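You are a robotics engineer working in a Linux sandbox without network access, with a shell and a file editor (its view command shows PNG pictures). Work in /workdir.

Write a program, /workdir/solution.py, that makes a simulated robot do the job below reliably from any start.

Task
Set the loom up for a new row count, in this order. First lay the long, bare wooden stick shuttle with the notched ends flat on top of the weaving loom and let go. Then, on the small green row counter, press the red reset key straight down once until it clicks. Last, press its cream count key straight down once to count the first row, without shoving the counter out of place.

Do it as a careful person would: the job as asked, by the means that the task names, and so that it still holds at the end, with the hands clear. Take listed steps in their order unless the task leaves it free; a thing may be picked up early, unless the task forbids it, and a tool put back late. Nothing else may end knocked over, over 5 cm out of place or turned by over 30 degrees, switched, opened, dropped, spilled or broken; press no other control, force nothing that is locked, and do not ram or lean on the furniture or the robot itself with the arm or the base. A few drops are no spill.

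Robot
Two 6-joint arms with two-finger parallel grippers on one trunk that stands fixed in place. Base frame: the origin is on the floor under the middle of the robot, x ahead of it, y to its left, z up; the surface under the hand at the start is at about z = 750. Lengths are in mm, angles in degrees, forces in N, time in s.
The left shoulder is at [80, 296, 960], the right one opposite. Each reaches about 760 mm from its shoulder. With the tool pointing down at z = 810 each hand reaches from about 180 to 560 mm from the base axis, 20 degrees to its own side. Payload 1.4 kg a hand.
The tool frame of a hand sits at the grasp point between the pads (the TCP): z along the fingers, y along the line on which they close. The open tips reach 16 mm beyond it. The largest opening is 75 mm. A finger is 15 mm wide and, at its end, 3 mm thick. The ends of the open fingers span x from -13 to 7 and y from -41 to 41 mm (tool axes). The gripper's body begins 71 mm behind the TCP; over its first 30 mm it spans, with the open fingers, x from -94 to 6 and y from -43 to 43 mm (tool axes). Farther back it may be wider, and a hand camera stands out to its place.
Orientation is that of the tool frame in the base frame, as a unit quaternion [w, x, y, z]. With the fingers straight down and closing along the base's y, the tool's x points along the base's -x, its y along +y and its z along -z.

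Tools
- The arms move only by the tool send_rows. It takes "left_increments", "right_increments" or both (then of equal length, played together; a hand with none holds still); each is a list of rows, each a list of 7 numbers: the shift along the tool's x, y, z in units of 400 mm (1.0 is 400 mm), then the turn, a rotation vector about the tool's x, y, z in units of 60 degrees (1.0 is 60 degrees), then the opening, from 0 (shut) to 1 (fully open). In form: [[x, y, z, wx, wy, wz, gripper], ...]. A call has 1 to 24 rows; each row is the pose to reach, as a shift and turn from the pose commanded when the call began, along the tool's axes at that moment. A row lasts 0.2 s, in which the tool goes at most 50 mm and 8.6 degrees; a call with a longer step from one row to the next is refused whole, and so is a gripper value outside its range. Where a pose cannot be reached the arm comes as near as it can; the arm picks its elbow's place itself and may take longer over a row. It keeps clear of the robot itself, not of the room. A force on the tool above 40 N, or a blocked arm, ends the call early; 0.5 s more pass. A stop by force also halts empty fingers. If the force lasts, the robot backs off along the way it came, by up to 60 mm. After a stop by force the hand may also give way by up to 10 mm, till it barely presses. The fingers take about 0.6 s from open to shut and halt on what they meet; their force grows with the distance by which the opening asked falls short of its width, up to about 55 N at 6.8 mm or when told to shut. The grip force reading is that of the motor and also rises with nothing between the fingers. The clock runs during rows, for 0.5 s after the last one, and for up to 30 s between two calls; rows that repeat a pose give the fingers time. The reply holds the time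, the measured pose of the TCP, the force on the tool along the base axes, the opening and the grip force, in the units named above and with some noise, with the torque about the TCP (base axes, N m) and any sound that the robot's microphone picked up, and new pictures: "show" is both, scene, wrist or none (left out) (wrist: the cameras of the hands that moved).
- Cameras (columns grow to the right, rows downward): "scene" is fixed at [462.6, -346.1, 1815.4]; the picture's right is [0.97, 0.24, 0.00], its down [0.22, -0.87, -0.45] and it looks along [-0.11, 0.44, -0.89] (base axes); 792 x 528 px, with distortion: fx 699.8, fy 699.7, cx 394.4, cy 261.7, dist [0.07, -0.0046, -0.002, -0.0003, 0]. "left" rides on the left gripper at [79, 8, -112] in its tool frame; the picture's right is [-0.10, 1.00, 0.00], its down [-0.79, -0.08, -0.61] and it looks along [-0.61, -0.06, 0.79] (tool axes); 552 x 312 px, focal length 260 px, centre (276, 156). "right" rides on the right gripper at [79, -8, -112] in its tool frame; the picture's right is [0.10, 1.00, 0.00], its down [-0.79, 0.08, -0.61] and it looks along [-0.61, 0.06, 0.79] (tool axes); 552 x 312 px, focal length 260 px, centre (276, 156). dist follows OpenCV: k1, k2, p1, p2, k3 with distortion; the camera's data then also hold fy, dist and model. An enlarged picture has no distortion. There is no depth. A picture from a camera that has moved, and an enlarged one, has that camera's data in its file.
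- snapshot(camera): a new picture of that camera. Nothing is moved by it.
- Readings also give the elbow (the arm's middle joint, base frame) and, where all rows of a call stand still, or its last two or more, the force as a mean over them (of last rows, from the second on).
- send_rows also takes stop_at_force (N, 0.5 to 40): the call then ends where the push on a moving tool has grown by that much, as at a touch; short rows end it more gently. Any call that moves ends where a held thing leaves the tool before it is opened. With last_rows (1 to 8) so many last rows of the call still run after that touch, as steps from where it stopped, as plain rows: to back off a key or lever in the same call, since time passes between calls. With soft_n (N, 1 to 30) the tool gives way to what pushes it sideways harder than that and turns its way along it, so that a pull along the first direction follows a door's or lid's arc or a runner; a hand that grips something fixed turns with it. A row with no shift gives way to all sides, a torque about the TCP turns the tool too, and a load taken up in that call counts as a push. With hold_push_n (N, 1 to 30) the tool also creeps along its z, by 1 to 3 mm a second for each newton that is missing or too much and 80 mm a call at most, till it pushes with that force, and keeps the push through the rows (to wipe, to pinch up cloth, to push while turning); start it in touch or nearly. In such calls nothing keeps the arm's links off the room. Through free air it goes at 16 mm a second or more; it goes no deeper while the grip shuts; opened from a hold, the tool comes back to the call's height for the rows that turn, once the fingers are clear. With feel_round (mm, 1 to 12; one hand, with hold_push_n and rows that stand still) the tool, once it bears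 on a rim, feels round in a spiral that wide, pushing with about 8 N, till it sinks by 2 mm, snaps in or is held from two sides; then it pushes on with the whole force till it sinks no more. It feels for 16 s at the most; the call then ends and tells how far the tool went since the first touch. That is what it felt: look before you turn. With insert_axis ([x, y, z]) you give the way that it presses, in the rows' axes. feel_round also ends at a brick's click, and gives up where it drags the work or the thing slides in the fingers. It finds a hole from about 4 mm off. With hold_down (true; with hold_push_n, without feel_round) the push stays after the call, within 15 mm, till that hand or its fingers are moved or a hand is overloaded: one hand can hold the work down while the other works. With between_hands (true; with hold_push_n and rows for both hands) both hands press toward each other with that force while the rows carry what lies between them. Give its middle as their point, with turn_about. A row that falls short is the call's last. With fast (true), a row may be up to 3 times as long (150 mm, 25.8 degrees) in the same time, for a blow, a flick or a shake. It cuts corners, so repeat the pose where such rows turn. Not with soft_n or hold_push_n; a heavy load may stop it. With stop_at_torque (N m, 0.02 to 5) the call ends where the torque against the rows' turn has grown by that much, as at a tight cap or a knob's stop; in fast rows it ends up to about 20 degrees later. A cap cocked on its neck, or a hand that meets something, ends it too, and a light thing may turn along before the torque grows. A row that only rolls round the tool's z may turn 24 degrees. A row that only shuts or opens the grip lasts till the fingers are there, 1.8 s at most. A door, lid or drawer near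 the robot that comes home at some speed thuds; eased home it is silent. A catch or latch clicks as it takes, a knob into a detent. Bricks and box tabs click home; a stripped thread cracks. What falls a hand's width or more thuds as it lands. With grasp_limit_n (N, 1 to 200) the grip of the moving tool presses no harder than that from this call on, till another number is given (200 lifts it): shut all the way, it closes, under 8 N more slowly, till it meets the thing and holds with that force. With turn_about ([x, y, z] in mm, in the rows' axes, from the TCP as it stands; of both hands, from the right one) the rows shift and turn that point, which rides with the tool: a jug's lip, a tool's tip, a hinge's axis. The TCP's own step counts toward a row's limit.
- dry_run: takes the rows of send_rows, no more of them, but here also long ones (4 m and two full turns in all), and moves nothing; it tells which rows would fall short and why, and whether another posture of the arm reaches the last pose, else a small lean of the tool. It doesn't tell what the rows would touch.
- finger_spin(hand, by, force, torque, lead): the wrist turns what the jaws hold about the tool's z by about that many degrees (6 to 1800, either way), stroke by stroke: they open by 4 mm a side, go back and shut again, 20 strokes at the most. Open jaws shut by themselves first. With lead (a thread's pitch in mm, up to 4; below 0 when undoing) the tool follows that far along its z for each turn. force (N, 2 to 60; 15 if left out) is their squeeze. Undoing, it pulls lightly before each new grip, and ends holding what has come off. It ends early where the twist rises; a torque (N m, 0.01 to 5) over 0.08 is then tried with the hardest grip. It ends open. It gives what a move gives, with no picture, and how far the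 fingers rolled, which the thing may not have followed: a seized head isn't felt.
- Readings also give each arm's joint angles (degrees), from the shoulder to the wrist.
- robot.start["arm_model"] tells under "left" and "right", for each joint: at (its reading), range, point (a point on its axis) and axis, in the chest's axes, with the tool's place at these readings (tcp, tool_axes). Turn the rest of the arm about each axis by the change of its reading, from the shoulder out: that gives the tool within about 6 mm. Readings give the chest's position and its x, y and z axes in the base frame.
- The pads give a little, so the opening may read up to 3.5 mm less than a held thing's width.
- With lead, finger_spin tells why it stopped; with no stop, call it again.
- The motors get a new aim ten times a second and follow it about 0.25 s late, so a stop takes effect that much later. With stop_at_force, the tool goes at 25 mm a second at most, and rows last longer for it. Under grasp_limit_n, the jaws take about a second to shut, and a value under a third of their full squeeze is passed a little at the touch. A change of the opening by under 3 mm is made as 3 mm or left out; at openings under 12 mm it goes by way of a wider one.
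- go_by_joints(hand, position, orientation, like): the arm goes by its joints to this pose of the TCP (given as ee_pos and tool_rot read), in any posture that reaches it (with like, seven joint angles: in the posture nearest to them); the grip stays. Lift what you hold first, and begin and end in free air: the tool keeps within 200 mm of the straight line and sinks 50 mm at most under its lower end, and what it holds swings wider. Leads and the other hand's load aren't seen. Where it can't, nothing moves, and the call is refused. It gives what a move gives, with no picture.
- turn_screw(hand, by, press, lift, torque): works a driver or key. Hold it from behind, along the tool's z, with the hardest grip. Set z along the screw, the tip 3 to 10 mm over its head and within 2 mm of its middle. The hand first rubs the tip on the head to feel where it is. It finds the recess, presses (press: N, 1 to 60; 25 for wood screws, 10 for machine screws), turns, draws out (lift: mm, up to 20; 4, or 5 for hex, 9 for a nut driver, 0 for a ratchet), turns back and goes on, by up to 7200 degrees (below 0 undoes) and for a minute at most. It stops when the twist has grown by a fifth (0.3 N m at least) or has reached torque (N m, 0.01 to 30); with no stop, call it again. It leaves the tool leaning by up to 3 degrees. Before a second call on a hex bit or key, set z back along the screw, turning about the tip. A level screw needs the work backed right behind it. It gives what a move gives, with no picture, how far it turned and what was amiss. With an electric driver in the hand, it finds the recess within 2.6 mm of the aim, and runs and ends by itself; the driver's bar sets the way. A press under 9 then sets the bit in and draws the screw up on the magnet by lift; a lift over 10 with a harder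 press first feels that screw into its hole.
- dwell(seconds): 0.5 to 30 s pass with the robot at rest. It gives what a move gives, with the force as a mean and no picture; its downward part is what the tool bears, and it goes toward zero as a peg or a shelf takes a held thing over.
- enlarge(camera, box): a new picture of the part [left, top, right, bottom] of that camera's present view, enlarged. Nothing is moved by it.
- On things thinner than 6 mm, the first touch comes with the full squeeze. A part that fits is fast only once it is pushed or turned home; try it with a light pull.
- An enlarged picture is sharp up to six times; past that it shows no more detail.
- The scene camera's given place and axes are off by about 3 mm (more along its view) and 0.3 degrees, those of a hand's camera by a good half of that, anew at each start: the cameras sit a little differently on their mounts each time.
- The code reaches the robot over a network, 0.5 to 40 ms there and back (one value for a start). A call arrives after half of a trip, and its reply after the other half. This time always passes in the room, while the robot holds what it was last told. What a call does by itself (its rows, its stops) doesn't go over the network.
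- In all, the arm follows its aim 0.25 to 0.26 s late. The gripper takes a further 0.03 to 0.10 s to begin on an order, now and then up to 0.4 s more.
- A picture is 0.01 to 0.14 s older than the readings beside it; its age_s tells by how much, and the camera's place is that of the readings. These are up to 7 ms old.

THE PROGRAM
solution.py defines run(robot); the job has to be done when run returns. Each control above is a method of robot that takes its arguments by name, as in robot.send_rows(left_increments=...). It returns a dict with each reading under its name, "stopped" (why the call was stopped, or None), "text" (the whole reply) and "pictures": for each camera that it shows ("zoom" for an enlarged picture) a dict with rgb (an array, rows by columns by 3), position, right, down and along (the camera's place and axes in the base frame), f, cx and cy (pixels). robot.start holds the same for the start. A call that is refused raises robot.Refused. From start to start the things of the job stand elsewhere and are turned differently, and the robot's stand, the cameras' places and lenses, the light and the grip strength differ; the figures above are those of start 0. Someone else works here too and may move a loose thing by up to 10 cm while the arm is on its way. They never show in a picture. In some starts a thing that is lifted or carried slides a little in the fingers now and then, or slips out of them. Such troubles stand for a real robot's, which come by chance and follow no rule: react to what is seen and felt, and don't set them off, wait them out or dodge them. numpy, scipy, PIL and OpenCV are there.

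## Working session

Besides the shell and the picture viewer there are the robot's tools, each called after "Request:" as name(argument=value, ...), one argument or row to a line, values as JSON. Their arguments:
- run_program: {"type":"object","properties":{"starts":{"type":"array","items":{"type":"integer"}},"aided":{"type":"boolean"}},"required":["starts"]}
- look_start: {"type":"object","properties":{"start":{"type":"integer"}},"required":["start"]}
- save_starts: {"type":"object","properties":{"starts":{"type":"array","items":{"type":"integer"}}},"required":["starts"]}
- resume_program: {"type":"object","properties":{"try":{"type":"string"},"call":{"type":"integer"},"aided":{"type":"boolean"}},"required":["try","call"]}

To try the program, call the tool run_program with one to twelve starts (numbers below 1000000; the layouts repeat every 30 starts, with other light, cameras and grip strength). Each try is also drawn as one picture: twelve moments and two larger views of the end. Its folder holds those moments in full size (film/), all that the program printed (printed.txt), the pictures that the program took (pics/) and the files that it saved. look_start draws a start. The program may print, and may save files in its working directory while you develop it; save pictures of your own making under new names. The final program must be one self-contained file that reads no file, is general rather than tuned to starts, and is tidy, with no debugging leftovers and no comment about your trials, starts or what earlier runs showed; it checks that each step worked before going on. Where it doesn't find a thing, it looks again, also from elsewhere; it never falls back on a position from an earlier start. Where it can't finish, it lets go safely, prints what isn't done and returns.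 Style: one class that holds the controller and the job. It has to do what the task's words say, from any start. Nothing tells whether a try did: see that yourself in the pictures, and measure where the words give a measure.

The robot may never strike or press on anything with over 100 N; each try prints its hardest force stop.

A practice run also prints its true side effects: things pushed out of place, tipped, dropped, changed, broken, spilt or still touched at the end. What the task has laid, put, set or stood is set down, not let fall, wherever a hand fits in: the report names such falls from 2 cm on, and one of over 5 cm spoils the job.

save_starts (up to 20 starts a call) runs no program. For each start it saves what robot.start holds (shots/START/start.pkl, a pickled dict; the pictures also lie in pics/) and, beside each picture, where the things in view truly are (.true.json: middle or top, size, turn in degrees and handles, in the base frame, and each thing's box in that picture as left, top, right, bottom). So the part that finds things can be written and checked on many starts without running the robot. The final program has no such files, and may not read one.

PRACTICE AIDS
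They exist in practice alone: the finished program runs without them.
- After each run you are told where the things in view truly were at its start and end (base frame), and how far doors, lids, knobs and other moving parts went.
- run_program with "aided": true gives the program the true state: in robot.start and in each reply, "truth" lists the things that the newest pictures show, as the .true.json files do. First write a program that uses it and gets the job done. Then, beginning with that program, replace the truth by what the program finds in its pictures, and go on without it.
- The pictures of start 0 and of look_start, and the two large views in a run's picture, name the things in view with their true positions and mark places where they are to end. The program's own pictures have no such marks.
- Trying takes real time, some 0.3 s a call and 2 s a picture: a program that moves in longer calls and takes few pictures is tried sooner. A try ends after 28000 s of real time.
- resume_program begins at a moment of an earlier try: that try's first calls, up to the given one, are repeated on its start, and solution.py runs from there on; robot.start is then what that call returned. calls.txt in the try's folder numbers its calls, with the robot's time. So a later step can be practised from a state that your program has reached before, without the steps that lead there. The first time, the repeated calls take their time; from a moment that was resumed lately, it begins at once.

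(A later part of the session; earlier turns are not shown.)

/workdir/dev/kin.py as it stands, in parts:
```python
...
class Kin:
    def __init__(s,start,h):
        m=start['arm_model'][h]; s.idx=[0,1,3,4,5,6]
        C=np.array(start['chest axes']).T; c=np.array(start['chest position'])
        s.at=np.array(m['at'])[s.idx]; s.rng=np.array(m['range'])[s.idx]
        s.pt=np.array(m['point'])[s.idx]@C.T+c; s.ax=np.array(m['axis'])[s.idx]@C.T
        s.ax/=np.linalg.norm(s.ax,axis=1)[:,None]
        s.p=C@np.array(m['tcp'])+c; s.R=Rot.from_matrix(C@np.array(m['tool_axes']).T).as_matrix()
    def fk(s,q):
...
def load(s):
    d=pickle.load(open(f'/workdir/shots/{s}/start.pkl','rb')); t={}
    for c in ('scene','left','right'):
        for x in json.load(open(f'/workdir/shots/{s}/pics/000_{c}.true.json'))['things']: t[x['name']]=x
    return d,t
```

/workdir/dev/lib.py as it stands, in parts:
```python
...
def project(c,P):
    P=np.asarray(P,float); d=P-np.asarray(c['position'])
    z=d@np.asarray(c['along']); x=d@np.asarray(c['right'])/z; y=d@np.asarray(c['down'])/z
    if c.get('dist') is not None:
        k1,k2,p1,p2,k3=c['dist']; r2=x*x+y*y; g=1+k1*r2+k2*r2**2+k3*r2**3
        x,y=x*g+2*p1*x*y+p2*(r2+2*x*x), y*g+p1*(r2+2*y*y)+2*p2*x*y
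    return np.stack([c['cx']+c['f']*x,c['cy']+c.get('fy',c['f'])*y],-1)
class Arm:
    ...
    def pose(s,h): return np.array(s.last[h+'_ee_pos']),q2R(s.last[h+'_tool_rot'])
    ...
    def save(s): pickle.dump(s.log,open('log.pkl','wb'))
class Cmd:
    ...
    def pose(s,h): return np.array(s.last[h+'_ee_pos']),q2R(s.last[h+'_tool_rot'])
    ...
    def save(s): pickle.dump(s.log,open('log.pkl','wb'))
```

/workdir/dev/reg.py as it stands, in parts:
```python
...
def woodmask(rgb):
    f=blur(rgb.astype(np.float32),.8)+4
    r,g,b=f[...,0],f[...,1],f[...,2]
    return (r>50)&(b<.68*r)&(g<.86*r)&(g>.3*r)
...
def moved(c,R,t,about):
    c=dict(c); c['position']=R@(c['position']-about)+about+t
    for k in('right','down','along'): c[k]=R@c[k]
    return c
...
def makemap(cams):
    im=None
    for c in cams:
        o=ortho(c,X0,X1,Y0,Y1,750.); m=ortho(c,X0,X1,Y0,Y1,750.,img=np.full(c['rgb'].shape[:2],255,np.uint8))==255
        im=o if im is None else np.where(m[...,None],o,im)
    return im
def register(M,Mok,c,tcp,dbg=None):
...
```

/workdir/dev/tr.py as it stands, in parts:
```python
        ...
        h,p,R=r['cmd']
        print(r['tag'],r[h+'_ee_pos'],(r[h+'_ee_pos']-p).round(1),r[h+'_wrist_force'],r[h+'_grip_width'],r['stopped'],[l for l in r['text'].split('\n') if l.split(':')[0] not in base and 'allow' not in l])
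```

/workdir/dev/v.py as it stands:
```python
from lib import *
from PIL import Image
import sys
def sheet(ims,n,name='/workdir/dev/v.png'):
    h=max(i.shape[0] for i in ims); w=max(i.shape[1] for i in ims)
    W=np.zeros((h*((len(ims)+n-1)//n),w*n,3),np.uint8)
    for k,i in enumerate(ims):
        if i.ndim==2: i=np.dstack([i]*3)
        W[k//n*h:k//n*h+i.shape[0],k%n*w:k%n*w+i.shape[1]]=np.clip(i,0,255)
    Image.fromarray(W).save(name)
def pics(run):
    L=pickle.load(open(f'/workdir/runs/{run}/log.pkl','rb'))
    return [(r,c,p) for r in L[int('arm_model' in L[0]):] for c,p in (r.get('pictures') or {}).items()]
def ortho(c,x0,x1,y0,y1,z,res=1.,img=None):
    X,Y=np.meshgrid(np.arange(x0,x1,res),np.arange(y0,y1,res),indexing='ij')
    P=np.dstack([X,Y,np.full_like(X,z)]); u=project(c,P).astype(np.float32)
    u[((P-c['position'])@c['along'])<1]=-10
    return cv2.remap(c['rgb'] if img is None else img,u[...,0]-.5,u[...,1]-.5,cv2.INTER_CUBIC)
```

View /workdir/dev/v.png

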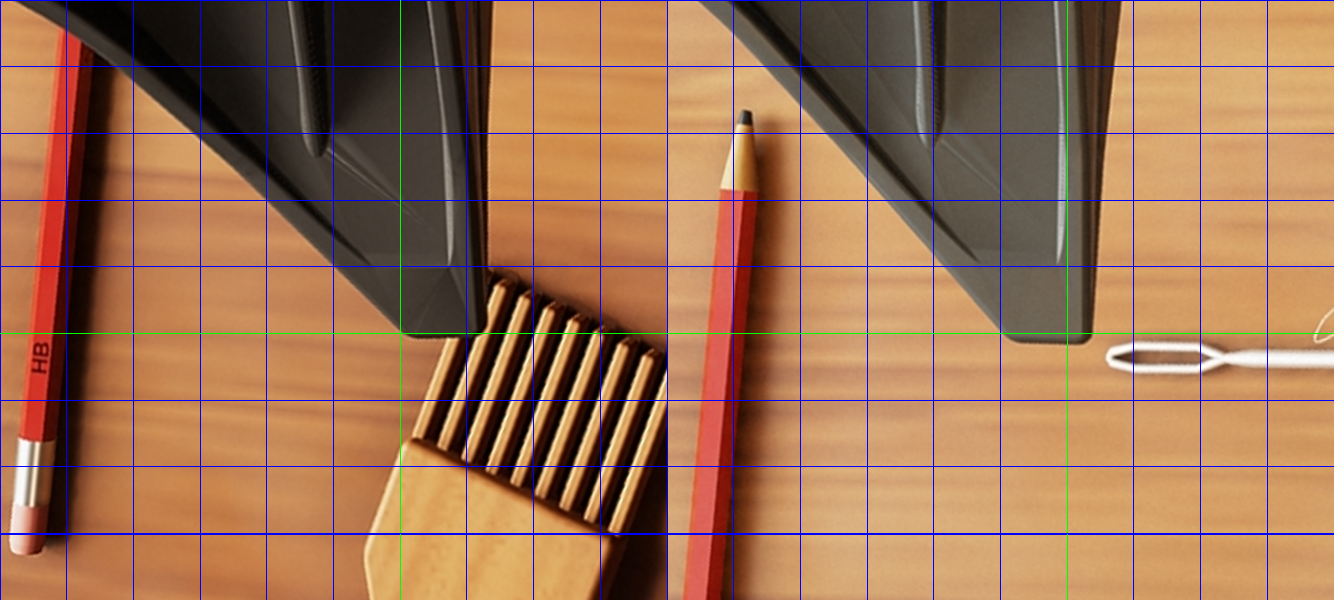

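```bash
cd /workdir/dev; cat > fit.py <<'E'
from kin import *
np.set_printoptions(linewidth=200,suppress=True)
D=pickle.load(open('reg.pkl','rb'))
for run,obs in D.items():
    d,t=load(int(run.split('start')[1])); k=Kin(d,'left')
    H=[];Z=[]
    for h,q,p,x,sc,n in obs:
        _,R,J=k.fk(np.array(q)[k.idx]); J=J*np.r_[[np.pi/180]*3,1,1,1][:,None]
        S=np.zeros((6,9)); S[:3,:3]=np.eye(3); S[3:,3:6]=np.eye(3); S[:3,3:6]=np.cross(np.eye(3),np.array(p)-[450,50,750]).T*np.pi/180; S[:3,6:]=R
        H.append(np.hstack([J,S])); Z.append(np.r_[x[3:],x[:3]])
    w=np.r_[1,1,1,4,4,4.]/1.
    pr=np.diag(1/np.r_[[2.]*6,8,8,8,.3,.3,.3,1.5,1.5,1.5])
    for use in (range(len(H)),[0,1]):
        A=np.vstack([H[i]*w[:,None] for i in use]+[pr]); b=np.r_[np.concatenate([Z[i]*w for i in use]),np.zeros(15)]
        th=np.linalg.lstsq(A,b,rcond=None)[0]; print(run,th.round(1))
        print(np.array([Z[i]-H[i]@th for i in range(len(H))]).round(1).T)
E
python3 fit.py
```

```text
007_start7 [ 0.2 -0.9  1.2 -0.3 -0.8 -1.6 -4.9  8.6 -5.7  0.3 -0.6 -0.1  1.4  0.5 -1.2]
[[ 0.9 -1.7  0.   0.5  0.5  0.2 -0.3 -1.2  0.  -0.3  1.4]
 [ 1.6  0.9  1.   1.   0.6 -2.9 -2.9 -0.2 -1.   1.2  1. ]
 [ 0.9  0.5 -1.1 -0.2  0.3 -0.7 -0.4 -0.6  0.   0.5  0.7]
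 [-0.1  0.1  0.2  0.1 -0.1  0.1  0.3 -0.   0.1 -0.3 -0.1]
 [ 0.1  0.2 -0.2  0.1  0.1 -0.2  0.  -0.1 -0.1 -0.1 -0.5]
 [-0.2 -0.1  0.1  0.2  0.1  0.1 -0.1 -0.3 -0.1  0.2 -0.1]]
007_start7 [ 0.6 -0.3  1.  -0.7 -0.1 -1.4 -7.8 11.9 -1.5 -0.1 -0.  -0.1  0.2  0.4 -0.2]
[[ 0.6 -0.8  1.3  0.9  0.4  0.5 -1.2 -2.5 -1.8 -1.5 -0.3]
 [ 0.3 -0.1  0.1 -1.1 -1.8 -6.  -4.7 -2.1 -4.3 -3.1 -1.7]
 [ 0.  -0.  -1.1 -1.4 -0.2 -1.2  1.9  2.2  2.7  2.7  1.4]
 [-0.1  0.1  0.1  0.1 -0.2 -0.   0.1 -0.2 -0.1 -0.5 -0.3]
 [-0.1  0.  -0.3 -0.1 -0.1 -0.4 -0.5 -0.7 -0.8 -0.8 -0.9]
 [-0.   0.   0.4  0.5  0.3  0.5  0.2 -0.2  0.1  0.4  0.2]]
007_start9 [ 0.4  0.7  0.3  0.1  1.2 -1.6  1.2  1.   2.8  0.  -0.8 -0.   1.8  0.3 -1.1]
[[ 0.2 -1.3 -0.1  0.6  0.5  1.2 -0.4 -0.6 -0.  -0.3  0.3]
 [ 0.2 -0.3 -0.9  2.3  2.6 -4.3 -0.7 -0.3 -0.4  0.9  1. ]
 [-0.4 -0.2  0.5  0.1  0.5 -0.9 -0.  -0.6  0.4  0.3  0.3]
 [-0.1  0.1  0.1  0.1 -0.3  0.9 -0.2 -0.1 -0.3 -0.3 -0. ]
 [-0.   0.4 -0.1  0.   0.1 -0.4 -0.5  0.   0.3  0.1 -0.4]
 [-0.3 -0.2  0.2 -0.1 -0.2  0.4 -0.3  0.1 -0.   0.1  0.1]]
007_start9 [ 0.8  0.3  0.5 -0.1  1.6 -1.6 -1.9  3.1  0.4  0.  -0.  -0.   0.   0.1 -0.1]
[[ 0.4 -0.4  1.   1.2  1.   2.4 -1.  -1.5 -1.2 -0.3 -0.4]
 [-0.   0.   0.2  1.   1.1 -6.8 -0.5 -0.1 -1.5 -1.7  0.2]
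 [-0.1  0.1  1.4  0.2  1.2 -0.3  2.4  1.7  2.5  1.9  2.2]
 [-0.1  0.1  0.1  0.1 -0.4  0.7 -0.5 -0.5 -0.7 -0.7 -0.3]
 [-0.2  0.2 -0.3 -0.2 -0.1 -0.6 -0.8 -0.4 -0.2 -0.4 -0.7]
 [-0.   0.   0.6  0.3  0.1  0.8  0.1  0.3  0.3  0.4  0.4]]
```

```bash
cd /workdir/dev; cat >> v.py <<'E'
def patch(c,ctr,yaw,a,b,res,z):
    U,V=np.meshgrid(np.arange(-a,a,res),np.arange(-b,b,res)); cs,sn=np.cos(np.radians(yaw)),np.sin(np.radians(yaw))
    u=project(c,np.dstack([ctr[0]+cs*U+sn*V,ctr[1]+sn*U-cs*V,np.full_like(U,z)])).astype(np.float32)
    return cv2.remap(c['rgb'],u[...,0]-.5,u[...,1]-.5,cv2.INTER_CUBIC)
E
python3 -c "
from v import *
P=pics('007_start9')
im=patch(P[2][2],[494-1,244+4],-14,300,200,.5,775.)
for k in range(-300,300,50): cv2.line(im,((k+300)*2,0),((k+300)*2,800),(0,0,255),1); cv2.putText(im,str(k),((k+300)*2+2,12),0,.4,(255,255,255))
for k in range(-200,200,50): cv2.line(im,(0,(k+200)*2),(1200,(k+200)*2),(0,0,255),1); cv2.putText(im,str(-k),(0,(k+200)*2+24),0,.4,(255,255,255))
s=patch(P[1][2],[525,-47+4],-3,150,30,.25,757.)
for k in range(-150,150,25): cv2.line(s,((k+150)*4,0),((k+150)*4,20),(0,0,255),1)
Image.fromarray(np.vstack([im,s])).save('v.png')
from kin import load
print(load(9)[1]['row counter'])
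"
```

```text
{'name': 'row counter', 'centre': [290.0, -80.0, 759.0], 'size': [70.0, 50.0, 17.0], 'yaw': 90.0, 'tilt': 0, 'foot_top_z': [750.0, 767.0]}
```

View /workdir/dev/v.png

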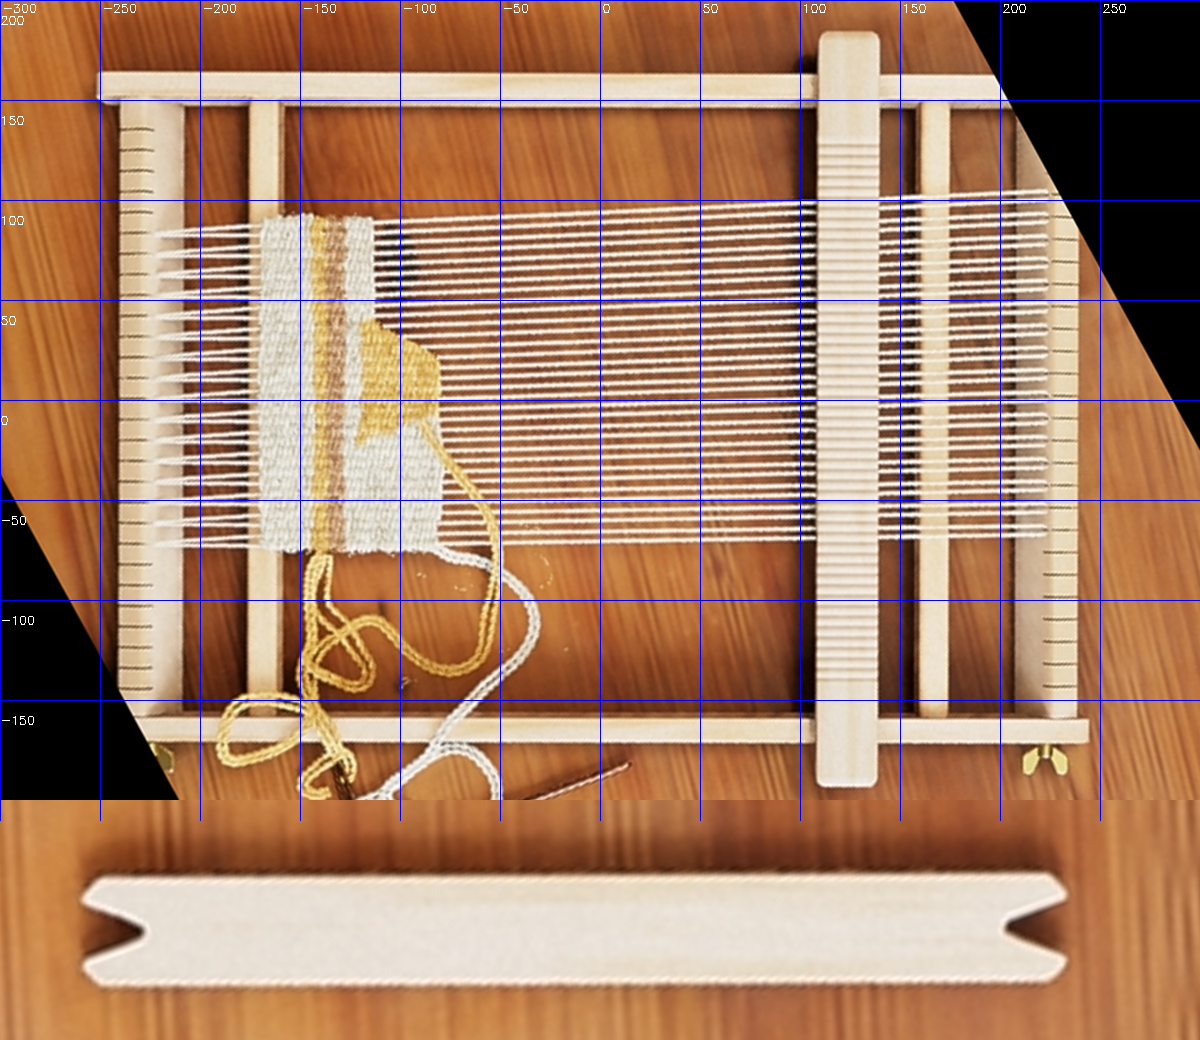

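Request:
save_starts(
  starts=[40,41,42,43,44,45,46,47,48,49,50,51,52,53,54,55,56,57,58,59],
)

```text
shots/40: start.pkl, pics/000_scene.true.json, pics/000_right.true.json, pics/000_left.true.json
shots/41: start.pkl, pics/000_scene.true.json, pics/000_right.true.json, pics/000_left.true.json
shots/42: start.pkl, pics/000_scene.true.json, pics/000_right.true.json, pics/000_left.true.json
shots/43: start.pkl, pics/000_scene.true.json, pics/000_right.true.json, pics/000_left.true.json
shots/44: start.pkl, pics/000_scene.true.json, pics/000_right.true.json, pics/000_left.true.json
shots/45: start.pkl, pics/000_scene.true.json, pics/000_right.true.json, pics/000_left.true.json
shots/46: start.pkl, pics/000_scene.true.json, pics/000_right.true.json, pics/000_left.true.json
shots/47: start.pkl, pics/000_scene.true.json, pics/000_right.true.json, pics/000_left.true.json
shots/48: start.pkl, pics/000_scene.true.json, pics/000_right.true.json, pics/000_left.true.json
shots/49: start.pkl, pics/000_scene.true.json, pics/000_right.true.json, pics/000_left.true.json
shots/50: start.pkl, pics/000_scene.true.json, pics/000_right.true.json, pics/000_left.true.json
shots/51: start.pkl, pics/000_scene.true.json, pics/000_right.true.json, pics/000_left.true.json
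shots/52: start.pkl, pics/000_scene.true.json, pics/000_right.true.json, pics/000_left.true.json
shots/53: start.pkl, pics/000_scene.true.json, pics/000_right.true.json, pics/000_left.true.json
shots/54: start.pkl, pics/000_scene.true.json, pics/000_right.true.json, pics/000_left.true.json
shots/55: start.pkl, pics/000_scene.true.json, pics/000_right.true.json, pics/000_left.true.json
shots/56: start.pkl, pics/000_scene.true.json, pics/000_right.true.json, pics/000_left.true.json
shots/57: start.pkl, pics/000_scene.true.json, pics/000_right.true.json, pics/000_left.true.json
shots/58: start.pkl, pics/000_scene.true.json, pics/000_right.true.json, pics/000_left.true.json
shots/59: start.pkl, pics/000_scene.true.json, pics/000_right.true.json, pics/000_left.true.json
```

```bash
cd /workdir; cat > dev/p1.py <<'E'
"""Lay the stick shuttle on the loom, reset the row counter and count the first row.

Lengths are in mm and angles in degrees. A pose is a pair (position, rotation matrix). Things are
placed in the base frame as the scene camera sees it. The motors' readings are off from that frame,
so each hand is tied to it by matching the table's wood grain in its own camera.
"""
import itertools

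import cv2
import numpy as np
from scipy import ndimage
from scipy.spatial.transform import Rotation

UP = np.array([0.0, 0.0, 1.0])
TABLE_Z = 750.0
WORK_AREA = (120, 920, -520, 620)  # x from, x to, y from, y to

# The shuttle, about the middle of its top face, x along it.
SHUTTLE_THICK = 7.0
SHUTTLE_WIDTH = 28.0
SHUTTLE_HALF = 123.0
SHUTTLE_END = [(118, -14), (123, -8), (108, 0), (123, 8), (118, 14)]

# The loom, about its middle, x along the warp. Bars are (x, y, length in x, length in y).
WARP_Z = TABLE_Z + 24.0
LOOM_HALF = (250.0, 168.0)
LOOM_BARS = [(0, 160, 496, 16), (0, -160, 496, 16), (226, 0, 30, 320), (-226, 0, 30, 320),
             (127, 0, 30, 376), (170, 0, 15, 320), (-164, 0, 15, 320)]
BARE_WARP = (-35.0, 95.0, -65.0, 98.0)  # x from, x to, y from, y to

# The row counter.
COUNTER_SIZE = (70.0, 50.0)
KEY_TOP_Z = TABLE_Z + 22.5
KEY_MID_Z = TABLE_Z + 21.0
KEY_RADIUS = {"reset": 6.0, "count": 9.5}
KEY_SPACING = 34.0

# The robot.
JOINTS = [0, 1, 3, 4, 5, 6]
MAX_OPENING = 75.0
TIP = np.array([0.0, 0.0, 16.0])  # middle of the fingers' end face, tool frame
TIP_EDGE = np.array([5.5, 0.0, 16.0])  # its edge on the camera's side
PARK = {"left": ((230, 540, 960), 30), "right": ((230, -540, 960), -30)}
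CARRY_Z = TABLE_Z + 62.0  # of the shuttle's underside, clear of the heddle bar


class LoomJob:
    """The robot's controller and the job."""

    def __init__(self, robot):
        self.robot = robot
        self.now = robot.start
        self.rng = np.random.default_rng(0)
        self.opening = {hand: self.now[hand + "_grip_width"] for hand in PARK}
        self.fixes = {hand: [] for hand in PARK}
        self.outline, self.normals = self.shuttle_outline()
        self.grain_map = self.bare_map = self.loom = None

    # ---------------------------------------------------------------- geometry

    @staticmethod
    def turn(vector):
        return Rotation.from_rotvec(vector, degrees=True).as_matrix()

    @staticmethod
    def turn_of(matrix):
        return Rotation.from_matrix(matrix).as_rotvec(degrees=True)

    @staticmethod
    def heading(rot):
        return np.degrees(np.arctan2(rot[1, 0], rot[0, 0]))

    def tool_down(self, yaw, pitch=0.0):
        """Fingers down, the camera looking toward yaw, the tips swung that way by pitch."""
        return self.turn(yaw * UP) @ self.turn([0, -pitch, 0]) @ np.diag([-1.0, 1.0, -1.0])

    def search(self, score, spread, start=None, rounds=14, tries=400):
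        """Cross-entropy search. score(samples, stage) goes from coarse (0) to fine (1)."""
        mean = np.zeros(len(spread)) if start is None else start
        cov = np.diag(np.square(spread, dtype=float))
        for i in range(rounds):
            samples = self.rng.multivariate_normal(mean, cov, tries * (3 if i < 3 else 1))
            best = samples[np.argsort(-score(samples, i / (rounds - 1)))[:30]]
            cov = 0.3 * cov + 0.7 * (best - mean).T @ (best - mean) / len(best)
            mean = best.mean(0)
        return mean

    # ---------------------------------------------------------------- pictures

    @staticmethod
    def project(cam, points):
        """Array indices (column, row) of points in a camera's picture."""
        d = np.asarray(points, float) - cam["position"]
        depth = np.maximum(d @ cam["along"], 1e-3)
        x, y = d @ cam["right"] / depth, d @ cam["down"] / depth
        if cam.get("dist") is not None:
            k1, k2, p1, p2, k3 = cam["dist"]
            r2 = np.minimum(x * x + y * y, 2.0)
            gain = 1 + k1 * r2 + k2 * r2 ** 2 + k3 * r2 ** 3
            x, y = (x * gain + 2 * p1 * x * y + p2 * (r2 + 2 * x * x),
                    y * gain + p1 * (r2 + 2 * y * y) + 2 * p2 * x * y)
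        pixels = np.stack([cam["cx"] + cam["f"] * x, cam["cy"] + cam.get("fy", cam["f"]) * y], -1)
        return np.clip(pixels - 0.5, -1e4, 1e4)

    @staticmethod
    def grid(area, z, step=1.0):
        x, y = np.meshgrid(np.arange(area[0], area[1], step), np.arange(area[2], area[3], step),
                           indexing="ij")
        return np.dstack([x, y, np.full_like(x, z)])

    def rectify(self, cam, points):
        """The picture's colours at a grid of points, and which of the points are in view."""
        pixels = self.project(cam, points).astype(np.float32)
        rows, columns = cam["rgb"].shape[:2]
        seen = ((pixels >= 1) & (pixels <= [columns - 2, rows - 2])).all(-1)
        rgb = cv2.remap(cam["rgb"], pixels[..., 0], pixels[..., 1], cv2.INTER_CUBIC)
        return rgb.astype(np.float32), seen

    @staticmethod
    def blur(image, sigma):
        return cv2.GaussianBlur(image.astype(np.float32), (0, 0), sigma)

    @staticmethod
    def paleness(rgb):
        """High on pale wood and white yarn, low on the orange table and on dark things."""
        rgb = rgb.astype(np.float32)
        low, high = rgb.min(-1), rgb.max(-1)
        return low / (high + 10) * np.clip((high - 50) / 110, 0, 1)

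    def is_table(self, rgb):
        r, g, b = np.moveaxis(self.blur(rgb, 0.8) + 4, -1, 0)
        return (r > 50) & (b < 0.68 * r) & (g < 0.86 * r) & (g > 0.3 * r)

    def grain(self, rgb, valid):
        """The table's wood grain at even contrast, and the mask where it shows."""
        mask = ndimage.binary_erosion(valid & self.is_table(rgb), iterations=3).astype(np.float32)

        def smooth(image, sigma):
            return self.blur(image * mask, sigma) / (self.blur(mask, sigma) + 1e-4)

        level = np.log(rgb[..., 1] + 10)
        detail = smooth(level, 1) - smooth(level, 5)
        return detail / np.sqrt(smooth(detail ** 2, 8) + 0.004 ** 2) * mask, mask

    # ---------------------------------------------------------------- finding things

    @staticmethod
    def shuttle_outline():
        """Points round the shuttle's top face and their outward normals."""
        corners = np.array([(x * s, y * s, 0.0) for s in (1, -1) for x, y in SHUTTLE_END])
        points, normals = [], []
        for a, b in zip(corners, np.roll(corners, -1, 0)):
            length = np.linalg.norm(b - a)
            count = 30 if length > 100 else 4 if length > 10 else 2
            for t in (np.arange(count) + 0.5) / count:
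                points.append(a + t * (b - a))
                normals.append(np.cross(b - a, UP) / length)
        return np.array(points), np.array(normals)

    def fit_shuttle(self, cam, pose, spread, pivot=(0, 0, 0)):
        """Fit the shuttle's outline to a picture, starting from pose.

        spread says how far it may shift along its own axes and turn about them at pivot. Gives the
        pose and the shares of its long sides and of its notched ends that show as edges.
        """
        pale = self.blur(self.paleness(cam["rgb"]), 0.7)
        spread = np.array(spread, float)

        def poses(samples):
            turns = self.turn(samples[:, 3:])
            return pose[0] + (samples[:, :3] + pivot - turns @ pivot) @ pose[1].T, pose[1] @ turns

        def edges(samples, reach):
            middles, rots = poses(samples)
            sides = []
            for offset in (-reach, reach):
                points = (self.outline + offset * self.normals) @ rots.transpose(0, 2, 1)
                pixels = self.project(cam, points + middles[:, None])
                sides.append(ndimage.map_coordinates(pale, [pixels[..., 1], pixels[..., 0]],
                                                     order=1, cval=np.nan))
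            step = np.nan_to_num(sides[0] - sides[1])
            return np.clip(step, -0.1, 0.45) * (sides[0] > 0.42)

        def score(samples, stage):
            reach = np.interp(stage, [0, 0.6], [6.0, 1.5])
            return edges(samples, reach).mean(1) - 0.0015 * np.square(samples / spread).sum(1)

        best = self.search(score, spread, rounds=18)[None]
        shows = edges(best, 2.5)[0] > 0.1
        at_end = np.abs(self.normals[:, 0]) > 0.1
        middles, rots = poses(best)
        return (middles[0], rots[0]), shows[~at_end].mean(), shows[at_end].mean()

    def match_turned(self, image, draw, size, yaws, step):
        """Best places (score, x, y, yaw) of a drawn template in a map, one for each yaw."""
        half = int(size / step)
        padded = cv2.copyMakeBorder(image, half, half, half, half, cv2.BORDER_CONSTANT, value=0)
        local = self.grid((-half * step, half * step + 1, -half * step, half * step + 1), 0, step)
        found = []
        for yaw in yaws:
            x, y, _ = np.moveaxis(local @ self.turn(yaw * UP), -1, 0)
            response = draw(x, y, lambda mask: cv2.matchTemplate(
                padded, (mask / mask.sum()).astype(np.float32), cv2.TM_CCORR))
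            for _ in range(2):
                i, j = np.unravel_index(response.argmax(), response.shape)
                found.append((response[i, j], WORK_AREA[0] + i * step, WORK_AREA[2] + j * step, yaw))
                response[max(i - half // 3, 0):i + half // 3, max(j - half // 3, 0):j + half // 3] = -1
        return sorted(found, reverse=True)

    def find_loom(self, cam):
        """The loom's pose, from the pattern of its pale bars."""
        def bars(x, y, margin):
            return np.any([(np.abs(x - bx) < lx / 2 + margin) & (np.abs(y - by) < ly / 2 + margin)
                           for bx, by, lx, ly in LOOM_BARS], 0)

        def draw(x, y, mean_under):
            return mean_under(bars(x, y, 0)) - mean_under(bars(x, y, 20) & ~bars(x, y, 6))

        rgb, seen = self.rectify(cam, self.grid(WORK_AREA, WARP_Z, 2.0))
        pale = self.paleness(rgb) * seen
        coarse = cv2.resize(pale, None, fx=0.5, fy=0.5, interpolation=cv2.INTER_AREA)
        _, x, y, yaw = self.match_turned(coarse, draw, 330, range(-180, 180, 3), 4.0)[0]
        local = self.grid((-275, 275, -215, 215), 0, 5.0).reshape(-1, 3)
        inside = local[bars(*local.T[:2], 0)][::3]
        beside = local[bars(*local.T[:2], 14) & ~bars(*local.T[:2], 3)][::3]

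        def score(samples, _stage):
            rots = self.turn((yaw + samples[:, 2:]) * UP).transpose(0, 2, 1)
            origin = samples[:, None, :2] + [x - WORK_AREA[0], y - WORK_AREA[2]]
            means = [ndimage.map_coordinates(
                pale, np.moveaxis((points @ rots)[..., :2] + origin, -1, 0) / 2, order=1).mean(1)
                for points in (inside, beside)]
            return means[0] - means[1]

        best = self.search(score, [4, 4, 1.5], rounds=6, tries=120)
        if score(best[None], 1)[0] < 0.12:
            return None
        return np.array([x + best[0], y + best[1], WARP_Z]), self.turn((yaw + best[2]) * UP)

    def shuttle_candidates(self, cam):
        """Poses and scores of the pale strips of the shuttle's size, the likeliest first."""
        def draw(x, y, mean_under):
            along = np.abs(x) < 105
            sides = [mean_under(along & (np.abs(y - s * 23) < 5)) for s in (1, -1)]
            ends = [mean_under((np.abs(x - s * 134) < 7) & (np.abs(y) < 12)) for s in (1, -1)]
            strip = mean_under(along & (np.abs(y) < 11))
            return strip - 0.3 * sum(sides) - 0.2 * sum(ends) - 0.2 * np.max(sides + ends, 0)

        top = TABLE_Z + SHUTTLE_THICK
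        rgb, seen = self.rectify(cam, self.grid(WORK_AREA, top, 2.5))
        kept = []
        for _, x, y, yaw in self.match_turned(self.paleness(rgb) * seen, draw, 150,
                                              range(-90, 90, 3), 2.5):
            if len(kept) < 6 and all(np.hypot(x - p[0], y - p[1]) > 35 for p, _ in kept):
                kept.append((np.array([x, y, top]), self.turn(yaw * UP)))
        fits = [self.fit_shuttle(cam, pose, [6, 3, 0.2, 0.2, 0.2, 2]) for pose in kept]
        return sorted(fits, key=lambda fit: -fit[1] - fit[2])

    def find_keys(self, cam, area, step):
        """The middles of the red and the cream key on the green case, by key name."""
        points = self.grid(area, KEY_MID_Z, step)
        rgb, seen = self.rectify(cam, points)
        r, g, b = np.moveaxis(self.blur(rgb, 0.5 / step), -1, 0)
        green = seen & (g > 1.08 * r + 4) & (b > 0.75 * r) & (g > 0.85 * b) & (g > 30)
        labels, _ = ndimage.label(ndimage.binary_closing(green, iterations=int(2 / step)))
        sizes = np.bincount(labels.ravel()) * step ** 2
        colours = {"reset": np.clip(((r - g) / (r + g + 10) - 0.05) / 0.12, 0, 1),
                   "count": np.clip(((r - g) / (r + g + 10) + 0.09) / 0.06, 0, 1)
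                   * np.clip((self.paleness(rgb) - 0.35) / 0.15, 0, 1)}
        for label in np.argsort(-sizes):
            if label == 0 or not 0.25 < sizes[label] / np.prod(COUNTER_SIZE) < 1.8:
                continue
            case = np.zeros(green.shape, np.uint8)
            cv2.fillConvexPoly(case, cv2.convexHull(cv2.findNonZero(np.uint8(labels == label))), 1)
            keys = {}
            for name, colour in colours.items():
                radius = KEY_RADIUS[name] / step
                distance = np.hypot(*np.mgrid[-1:1:1j * (2 * int(radius + 3 / step) + 1),
                                              -1:1:1j * (2 * int(radius + 3 / step) + 1)])
                distance *= int(radius + 3 / step)
                disc, ring = distance < radius, (distance > radius) & (distance < radius + 3 / step)
                response = cv2.filter2D(colour, -1, disc / disc.sum() - ring / ring.sum()) * case
                if response.max() > 0.35:
                    weights = np.clip(response - 0.8 * response.max(), 0, None)
                    keys[name] = np.tensordot(weights, points, 2) / weights.sum()
            if len(keys) == 2 and abs(np.linalg.norm(keys["reset"] - keys["count"]) - KEY_SPACING) < 5:
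                return keys
        return None
E
cat > dev/t1.py <<'E'
from kin import *
from p1 import *
import time,sys
class Rb: pass
for s in map(int,sys.argv[1:]):
    d,t=load(s); rb=Rb(); rb.start=d; j=LoomJob(rb); cam=d['pictures']['scene']
    t0=time.time(); L=j.find_loom(cam); t1=time.time(); C=j.shuttle_candidates(cam); t2=time.time(); K=j.find_keys(cam,WORK_AREA,1.); t3=time.time()
    sh=t['long stick shuttle']; ck=np.array(t['row counter count key']['centre'])
    print(s,'loom',None if L is None else ((L[0]-t['weaving loom']['centre'])[:2].round(),round(j.heading(L[1])+14,1)),
      'sh',(C[0][0][0]-sh['centre'])[:2].round(),round((j.heading(C[0][0][1])-sh['yaw']+90)%180-90,1),[(round(float(c[1]),2),round(float(c[2]),2)) for c in C[:2]],
      'key',None if K is None else ((K['count']-ck)[:2].round(),(K['reset']-K['count'])[:2].round(1)),round(t1-t0,1),round(t2-t1,1),round(t3-t2,1))
E
cd dev; export OMP_NUM_THREADS=1; (python3 t1.py $(seq 0 29) > a.txt &  python3 t1.py $(seq 30 59) > b.txt; wait); cat a.txt b.txt | sed 's/array//g; s/np.float64//g; s/[(), ]\+/ /g'
```

```text
0 loom [-0. -2.] -0.3 sh [-2. 2.] 0.2 [ 1.0 1.0 0.77 0.33 ] key [-0. 4.] [ 0. 34.] 1.5 3.0 6.4
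1 loom [2. 1.] 0.0 sh [-1. -1.] -0.1 [ 1.0 1.0 0.83 0.38 ] key [-1. -1.] [-0.3 34.4] 1.7 4.0 2.1
2 loom [9. 2.] -0.2 sh [5. 4.] -0.6 [ 1.0 1.0 1.0 0.21 ] key None 1.2 3.0 2.3
3 loom [ 1. -1.] 0.0 sh [1. 2.] -0.3 [ 1.0 1.0 0.62 0.29 ] key [1. 2.] [-0.1 34.4] 1.1 2.8 1.3
4 loom [ 5. -0.] -0.2 sh [2. 0.] 0.2 [ 1.0 1.0 0.8 0.5 ] key [3. 0.] [-0.3 34.6] 1.1 2.9 1.2
5 loom [ 1. -5.] 0.2 sh [-0. -2.] 0.3 [ 1.0 1.0 0.65 0.17 ] key [ 0. -2.] [ 0.1 34.6] 1.1 2.9 1.1
6 loom [ 7. -0.] 0.0 sh [5. 1.] 0.1 [ 1.0 1.0 0.63 0.33 ] key [5. 1.] [-0.3 34.4] 1.2 3.2 1.0
7 loom [-11. 7.] -0.4 sh [-14. 9.] -0.1 [ 0.97 1.0 1.0 0.25 ] key [-13. 10.] [ 0. 34.9] 1.2 3.0 1.2
8 loom [-3. 2.] -0.1 sh [-4. 3.] 0.0 [ 1.0 1.0 0.83 0.46 ] key [-4. 2.] [ 0.4 36.1] 1.3 3.2 1.2
9 loom [-2. 2.] -0.2 sh [-6. 2.] 0.2 [ 1.0 1.0 0.32 0.38 ] key [-6. 3.] [-0.4 34. ] 1.1 2.8 1.1
10 loom [ 6. -0.] -0.1 sh [ 4. -1.] -0.2 [ 1.0 1.0 0.47 0.25 ] key [ 3. -1.] [-0.5 34.5] 1.1 3.0 1.1
11 loom [-4. -5.] -0.0 sh [-4. -4.] 0.0 [ 1.0 1.0 0.43 0.29 ] key [-3. -4.] [-0.6 34.6] 1.3 3.4 2.1
12 loom [ 2. -1.] -0.3 sh [-2. 1.] -0.2 [ 1.0 1.0 0.93 0.38 ] key [-1. 1.] [ 0.2 34.9] 1.1 3.0 1.2
13 loom [-8. -6.] 0.1 sh [-9. -5.] 0.4 [ 1.0 1.0 0.78 0.38 ] key [-9. -6.] [-0. 35.] 1.1 3.1 1.4
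14 loom [-1. 0.] -0.6 sh [-3. 2.] 0.2 [ 1.0 1.0 0.82 0.42 ] key [-2. 2.] [-0.2 34.1] 1.2 3.1 1.2
15 loom [ 4. -4.] 0.2 sh [ 4. -3.] 0.7 [ 0.87 1.0 0.43 0.25 ] key [ 4. -4.] [-0.1 35.6] 1.4 3.5 2.1
16 loom [-5. -1.] 0.1 sh [-5. 1.] 0.2 [ 1.0 1.0 0.43 0.21 ] key None 1.2 3.1 1.3
17 loom [ 6. -2.] -0.1 sh [ 3. -6.] 0.2 [ 1.0 1.0 0.33 0.25 ] key [ 1. -7.] [ 0.2 34.9] 1.1 3.0 1.2
18 loom [ 8. -15.] -1.0 sh [ 3. -16.] -0.5 [ 1.0 1.0 0.8 0.5 ] key [ 2. -17.] [ 0.6 35.9] 1.2 3.0 1.2
19 loom [3. 3.] -0.0 sh [1. 2.] 0.6 [ 1.0 1.0 0.8 0.33 ] key [2. 2.] [-0.6 34.2] 1.2 3.1 1.0
20 loom [5. 7.] -0.6 sh [3. 8.] -0.0 [ 1.0 1.0 0.78 0.5 ] key [4. 6.] [-0.3 35.2] 1.2 3.2 1.4
21 loom [-2. -6.] -0.2 sh [-4. -6.] -0.2 [ 0.93 0.75 0.83 0.42 ] key [-5. -7.] [ 0.2 36. ] 1.2 3.4 1.0
22 loom [-1. -4.] -0.5 sh [-3. -4.] 0.5 [ 1.0 1.0 0.62 0.25 ] key [-4. -4.] [ 0.3 34.9] 1.1 3.0 1.2
23 loom [9. 1.] -0.4 sh [5. 2.] -0.3 [ 1.0 1.0 0.55 0.29 ] key None 1.2 2.9 1.1
24 loom [6. 6.] -0.5 sh [-156. 380.] -86.3 [ 0.82 0.38 0.92 0.12 ] key [ 5. 13.] [ 0.6 31. ] 1.1 3.0 1.3
25 loom [4. 6.] -0.3 sh [-1. 3.] -0.3 [ 1.0 1.0 0.82 0.46 ] key [-2. 3.] [-0.1 35.4] 1.2 2.9 1.0
26 loom [ 2. -5.] -0.7 sh [-2. -7.] 0.5 [ 1.0 1.0 0.78 0.42 ] key [-3. -8.] [ 0.1 34.5] 1.1 3.0 1.2
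27 loom [5. 4.] 0.0 sh [2. 5.] 0.3 [ 1.0 1.0 0.73 0.46 ] key [3. 5.] [ 0.1 34.8] 1.1 3.7 0.9
28 loom [-1. -5.] -0.3 sh [-4. -3.] -0.1 [ 1.0 1.0 0.5 0.12 ] key [-3. -2.] [-0.3 34. ] 1.3 3.1 1.2
29 loom [8. 6.] -0.2 sh [6. 6.] 0.2 [ 1.0 1.0 0.83 0.33 ] key [6. 7.] [ 1. 33.4] 1.1 3.0 1.0
30 loom [ 8. -2.] 0.0 sh [ 5. -0.] 0.5 [ 1.0 1.0 0.65 0.38 ] key [1. 4.] [ 2.9 30.6] 1.4 3.1 6.2
31 loom [3. 1.] 0.1 sh [1. 0.] 0.0 [ 1.0 1.0 0.77 0.33 ] key [ 1. -1.] [-0.1 35.7] 1.2 3.0 2.2
32 loom [-8. -6.] 0.4 sh [-8. -3.] -0.0 [ 1.0 1.0 0.65 0.46 ] key [-6. -3.] [-0.3 34.4] 1.3 3.4 3.3
33 loom [ 2. -4.] -0.7 sh [-3. -4.] -0.5 [ 1.0 1.0 0.82 0.5 ] key [-2. -3.] [ 0.1 34.7] 1.2 3.0 1.1
34 loom [10. 4.] -0.1 sh [7. 6.] 0.3 [ 1.0 1.0 0.5 0.29 ] key [7. 6.] [ 0. 34.2] 1.2 3.0 1.2
35 loom [ 0. -2.] -0.2 sh [-2. -3.] 0.1 [ 1.0 1.0 0.83 0.33 ] key [-3. -3.] [-0.1 34.6] 1.2 3.0 0.9
36 loom [6. 2.] -0.4 sh [ 1. -2.] -0.2 [ 1.0 1.0 0.05 0.33 ] key [-0. -0.] [-0. 34.2] 1.2 2.9 1.2
37 loom [-1. 6.] -0.2 sh [-3. 6.] 0.1 [ 1.0 1.0 0.5 0.29 ] key [-3. 7.] [ 0. 34.3] 1.2 3.1 1.2
38 loom [ 3. -2.] 0.1 sh [ 2. -3.] -0.1 [ 1.0 1.0 0.43 0.29 ] key [ 2. -3.] [-0.3 34.5] 1.3 3.1 1.2
39 loom [-3. -6.] 0.1 sh [-5. -3.] 0.2 [ 1.0 1.0 0.52 0.29 ] key [-3. -2.] [-0.7 34.5] 1.1 2.9 1.0
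40 loom [1. 1.] -0.1 sh [0. 3.] -0.2 [ 1.0 1.0 0.78 0.29 ] key [-3. 5.] [ 3.4 32. ] 1.0 2.9 1.2
41 loom [-1. -0.] 0.1 sh [-2. 1.] 0.0 [ 0.97 1.0 1.0 0.29 ] key [-1. 1.] [ 0. 34.7] 1.1 3.3 2.3
42 loom [ 3. -2.] -0.7 sh [-2. -2.] -0.3 [ 1.0 1.0 0.8 0.38 ] key [-3. -1.] [-0.2 34.8] 1.1 3.2 1.1
43 loom [6. 2.] 0.1 sh [6. 1.] 0.4 [ 1.0 1.0 0.5 0.42 ] key [6. 1.] [-0.3 34.2] 1.2 3.0 1.2
44 loom [-2. 3.] -0.2 sh [-3. 4.] -0.1 [ 1.0 1.0 0.83 0.42 ] key [-3. 5.] [ 0.3 34.7] 1.1 3.3 1.1
45 loom [-2. -0.] -0.1 sh [-5. 0.] 0.4 [ 1.0 1.0 0.73 0.38 ] key [-4. -1.] [-0.7 35.7] 1.3 3.2 2.5
46 loom [-4. -4.] -0.3 sh [-6. -4.] 0.0 [ 1.0 1.0 0.53 0.5 ] key [-5. -3.] [-0.6 34.4] 1.2 3.2 1.2
47 loom [3. 7.] -1.0 sh [-2. 6.] -0.0 [ 1.0 1.0 0.87 0.38 ] key [-1. 8.] [-0.2 34. ] 1.2 3.0 1.1
48 loom [-0. -1.] -0.2 sh [-4. -5.] -0.3 [ 1.0 1.0 0.83 0.33 ] key [-6. -5.] [-0.3 34.5] 1.2 3.0 1.2
49 loom [ 3. -4.] -0.0 sh [ 2. -4.] -0.3 [ 1.0 1.0 0.5 0.21 ] key [ 2. -4.] [ 0.2 34.7] 1.1 3.1 1.1
50 loom [-4. 2.] -0.5 sh [-6. 5.] -0.4 [ 1.0 1.0 0.67 0.25 ] key [-4. 6.] [-0.1 34. ] 1.2 3.7 0.8
51 loom [ 6. -3.] -1.0 sh [ 1. -4.] -0.7 [ 1.0 1.0 0.83 0.29 ] key [-1. -1.] [ 0.1 34.6] 1.2 3.0 1.2
52 loom [-1. 3.] -0.1 sh [-3. 1.] 0.4 [ 1.0 1.0 0.52 0.29 ] key [-5. 1.] [ 0.4 35.1] 1.1 3.2 1.2
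53 loom [ 3. 10.] -0.3 sh [ 0. 11.] -0.1 [ 1.0 1.0 0.82 0.38 ] key [ 2. 12.] [-0.2 34.9] 1.1 3.0 1.0
54 loom [-2. -1.] -0.2 sh [-163. 370.] -85.5 [ 0.8 0.46 0.43 0.29 ] key [-5. -2.] [ 0.1 35.3] 1.1 3.0 1.2
55 loom [-1. 7.] 0.0 sh [-3. 4.] 0.3 [ 1.0 1.0 0.82 0.33 ] key [-2. 3.] [-0. 35.2] 1.2 3.0 1.0
56 loom [3. 2.] -0.1 sh [2. 3.] 0.6 [ 1.0 1.0 0.47 0.21 ] key [3. 3.] [-0.3 34.6] 1.1 3.0 1.2
57 loom [ 6. -1.] -0.5 sh [2. 1.] 0.4 [ 1.0 1.0 0.63 0.21 ] key [3. 1.] [-0.1 33.8] 1.6 2.9 1.1
58 loom [-0. 2.] -0.1 sh [-1. 3.] 0.1 [ 1.0 1.0 0.8 0.38 ] key [-1. 3.] [-0.3 34.6] 1.1 3.7 1.0
59 loom [-4. 2.] 0.1 sh [-4. 2.] 0.4 [ 1.0 1.0 0.83 0.42 ] key [-4. 2.] [ 0.1 34.2] 1.2 3.1 0.8
```

```bash
cd /workdir/dev; python3 -c "
from v import *
from kin import load
from p1 import *
class Rb: pass
I=[]
for s in (2,23,24,30,40,16):
    d,t=load(s); c=d['pictures']['scene']; p=patch(c,t['row counter count key']['centre'],0,60,60,.5,771.); I.append(p); print(s,p[110,160],p[52,120],p[120,120],p[80,90])
for s in (24,54):
    d,t=load(s); c=d['pictures']['scene']; rb=Rb(); rb.start=d; j=LoomJob(rb)
    p=patch(c,t['long stick shuttle']['centre'],0,240,240,2,757.); I+=[p,255*j.paleness(p)]
    print([(c[0][0].round(),round(c[1],2)) for c in j.shuttle_candidates(c)])
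sheet(I,6)"
```

```text
2 [157 119  70] [119 126  98] [239 239 224] [91 91 70]
23 [161 132  89] [176 152 127] [242 245 239] [143 149 136]
24 [56 78 67] [133 170 168] [200 220 217] [136 142 136]
30 [141 104  59] [194 104  67] [251 244 227] [192 193 168]
40 [118  83  53] [195 107  81] [234 228 214] [145 165 145]
16 [211 130  70] [205 122  88] [255 255 238] [112 154 130]
[(array([404., 332., 757.]), np.float64(0.82)), (array([767., 177., 757.]), np.float64(0.92)), (array([ 369., -487.,  757.]), np.float64(0.42)), (array([605., 392., 757.]), np.float64(0.45)), (array([398., 576., 757.]), np.float64(0.28)), (array([ 457., -492.,  757.]), np.float64(0.1))]
[(array([397., 322., 757.]), np.float64(0.8)), (array([396., 563., 757.]), np.float64(0.43)), (array([ 454., -501.,  757.]), np.float64(0.32)), (array([ 375., -501.,  757.]), np.float64(0.43)), (array([ 157., -285.,  757.]), np.float64(0.38)), (array([ 317., -499.,  757.]), np.float64(0.33))]
```

View /workdir/dev/v.png

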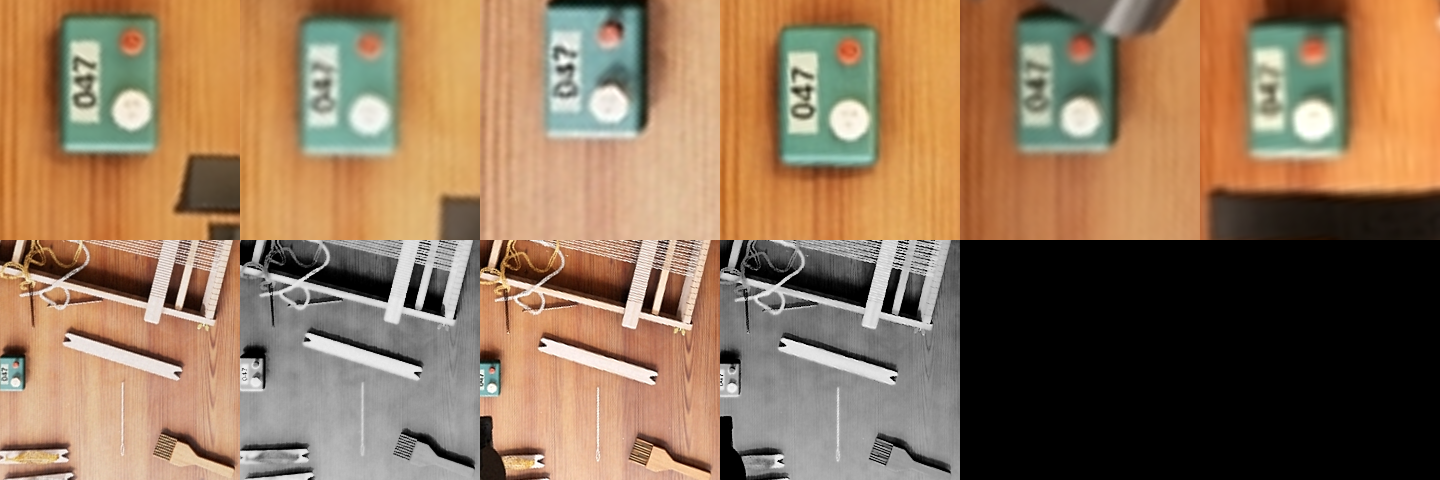

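```bash
cd /workdir/dev; python3 -c "
from reg import *
P=pics('004_start1'); im=makemap([p for r,c,p in P[:3]]); M,Mok=grain(im,woodmask(im))
r,h,c=P[4]; tcp=np.array(r['right_ee_pos']); x,q,n=register(M,Mok,c,tcp)
L=pickle.load(open('../runs/006_start1/log.pkl','rb'))
Z=[r for r in L if 'zoom' in (r.get('pictures') or {})]
z=Z[2]['pictures']['zoom']; tcp=np.array([302.9,-89.6,803.7])
z=moved(z,Rot.from_rotvec(x[:3],degrees=True).as_matrix(),x[3:]+[0,0,1],tcp)
s=pics('003_start0')[0][2]
I=[patch(z,[290,-80],0,40,45,.16,767.),patch(z,[290,-80],0,40,45,.16,772.),patch(s,[290,-30],0,40,45,.16,767.)]
for im in I:
    for k in range(0,80,10): im[:,int(k/.16)]=(0,0,255)
    for k in range(5,90,10): im[int(k/.16)]=(0,0,255)
sheet(I,3)"
```

```text
(no output)
```

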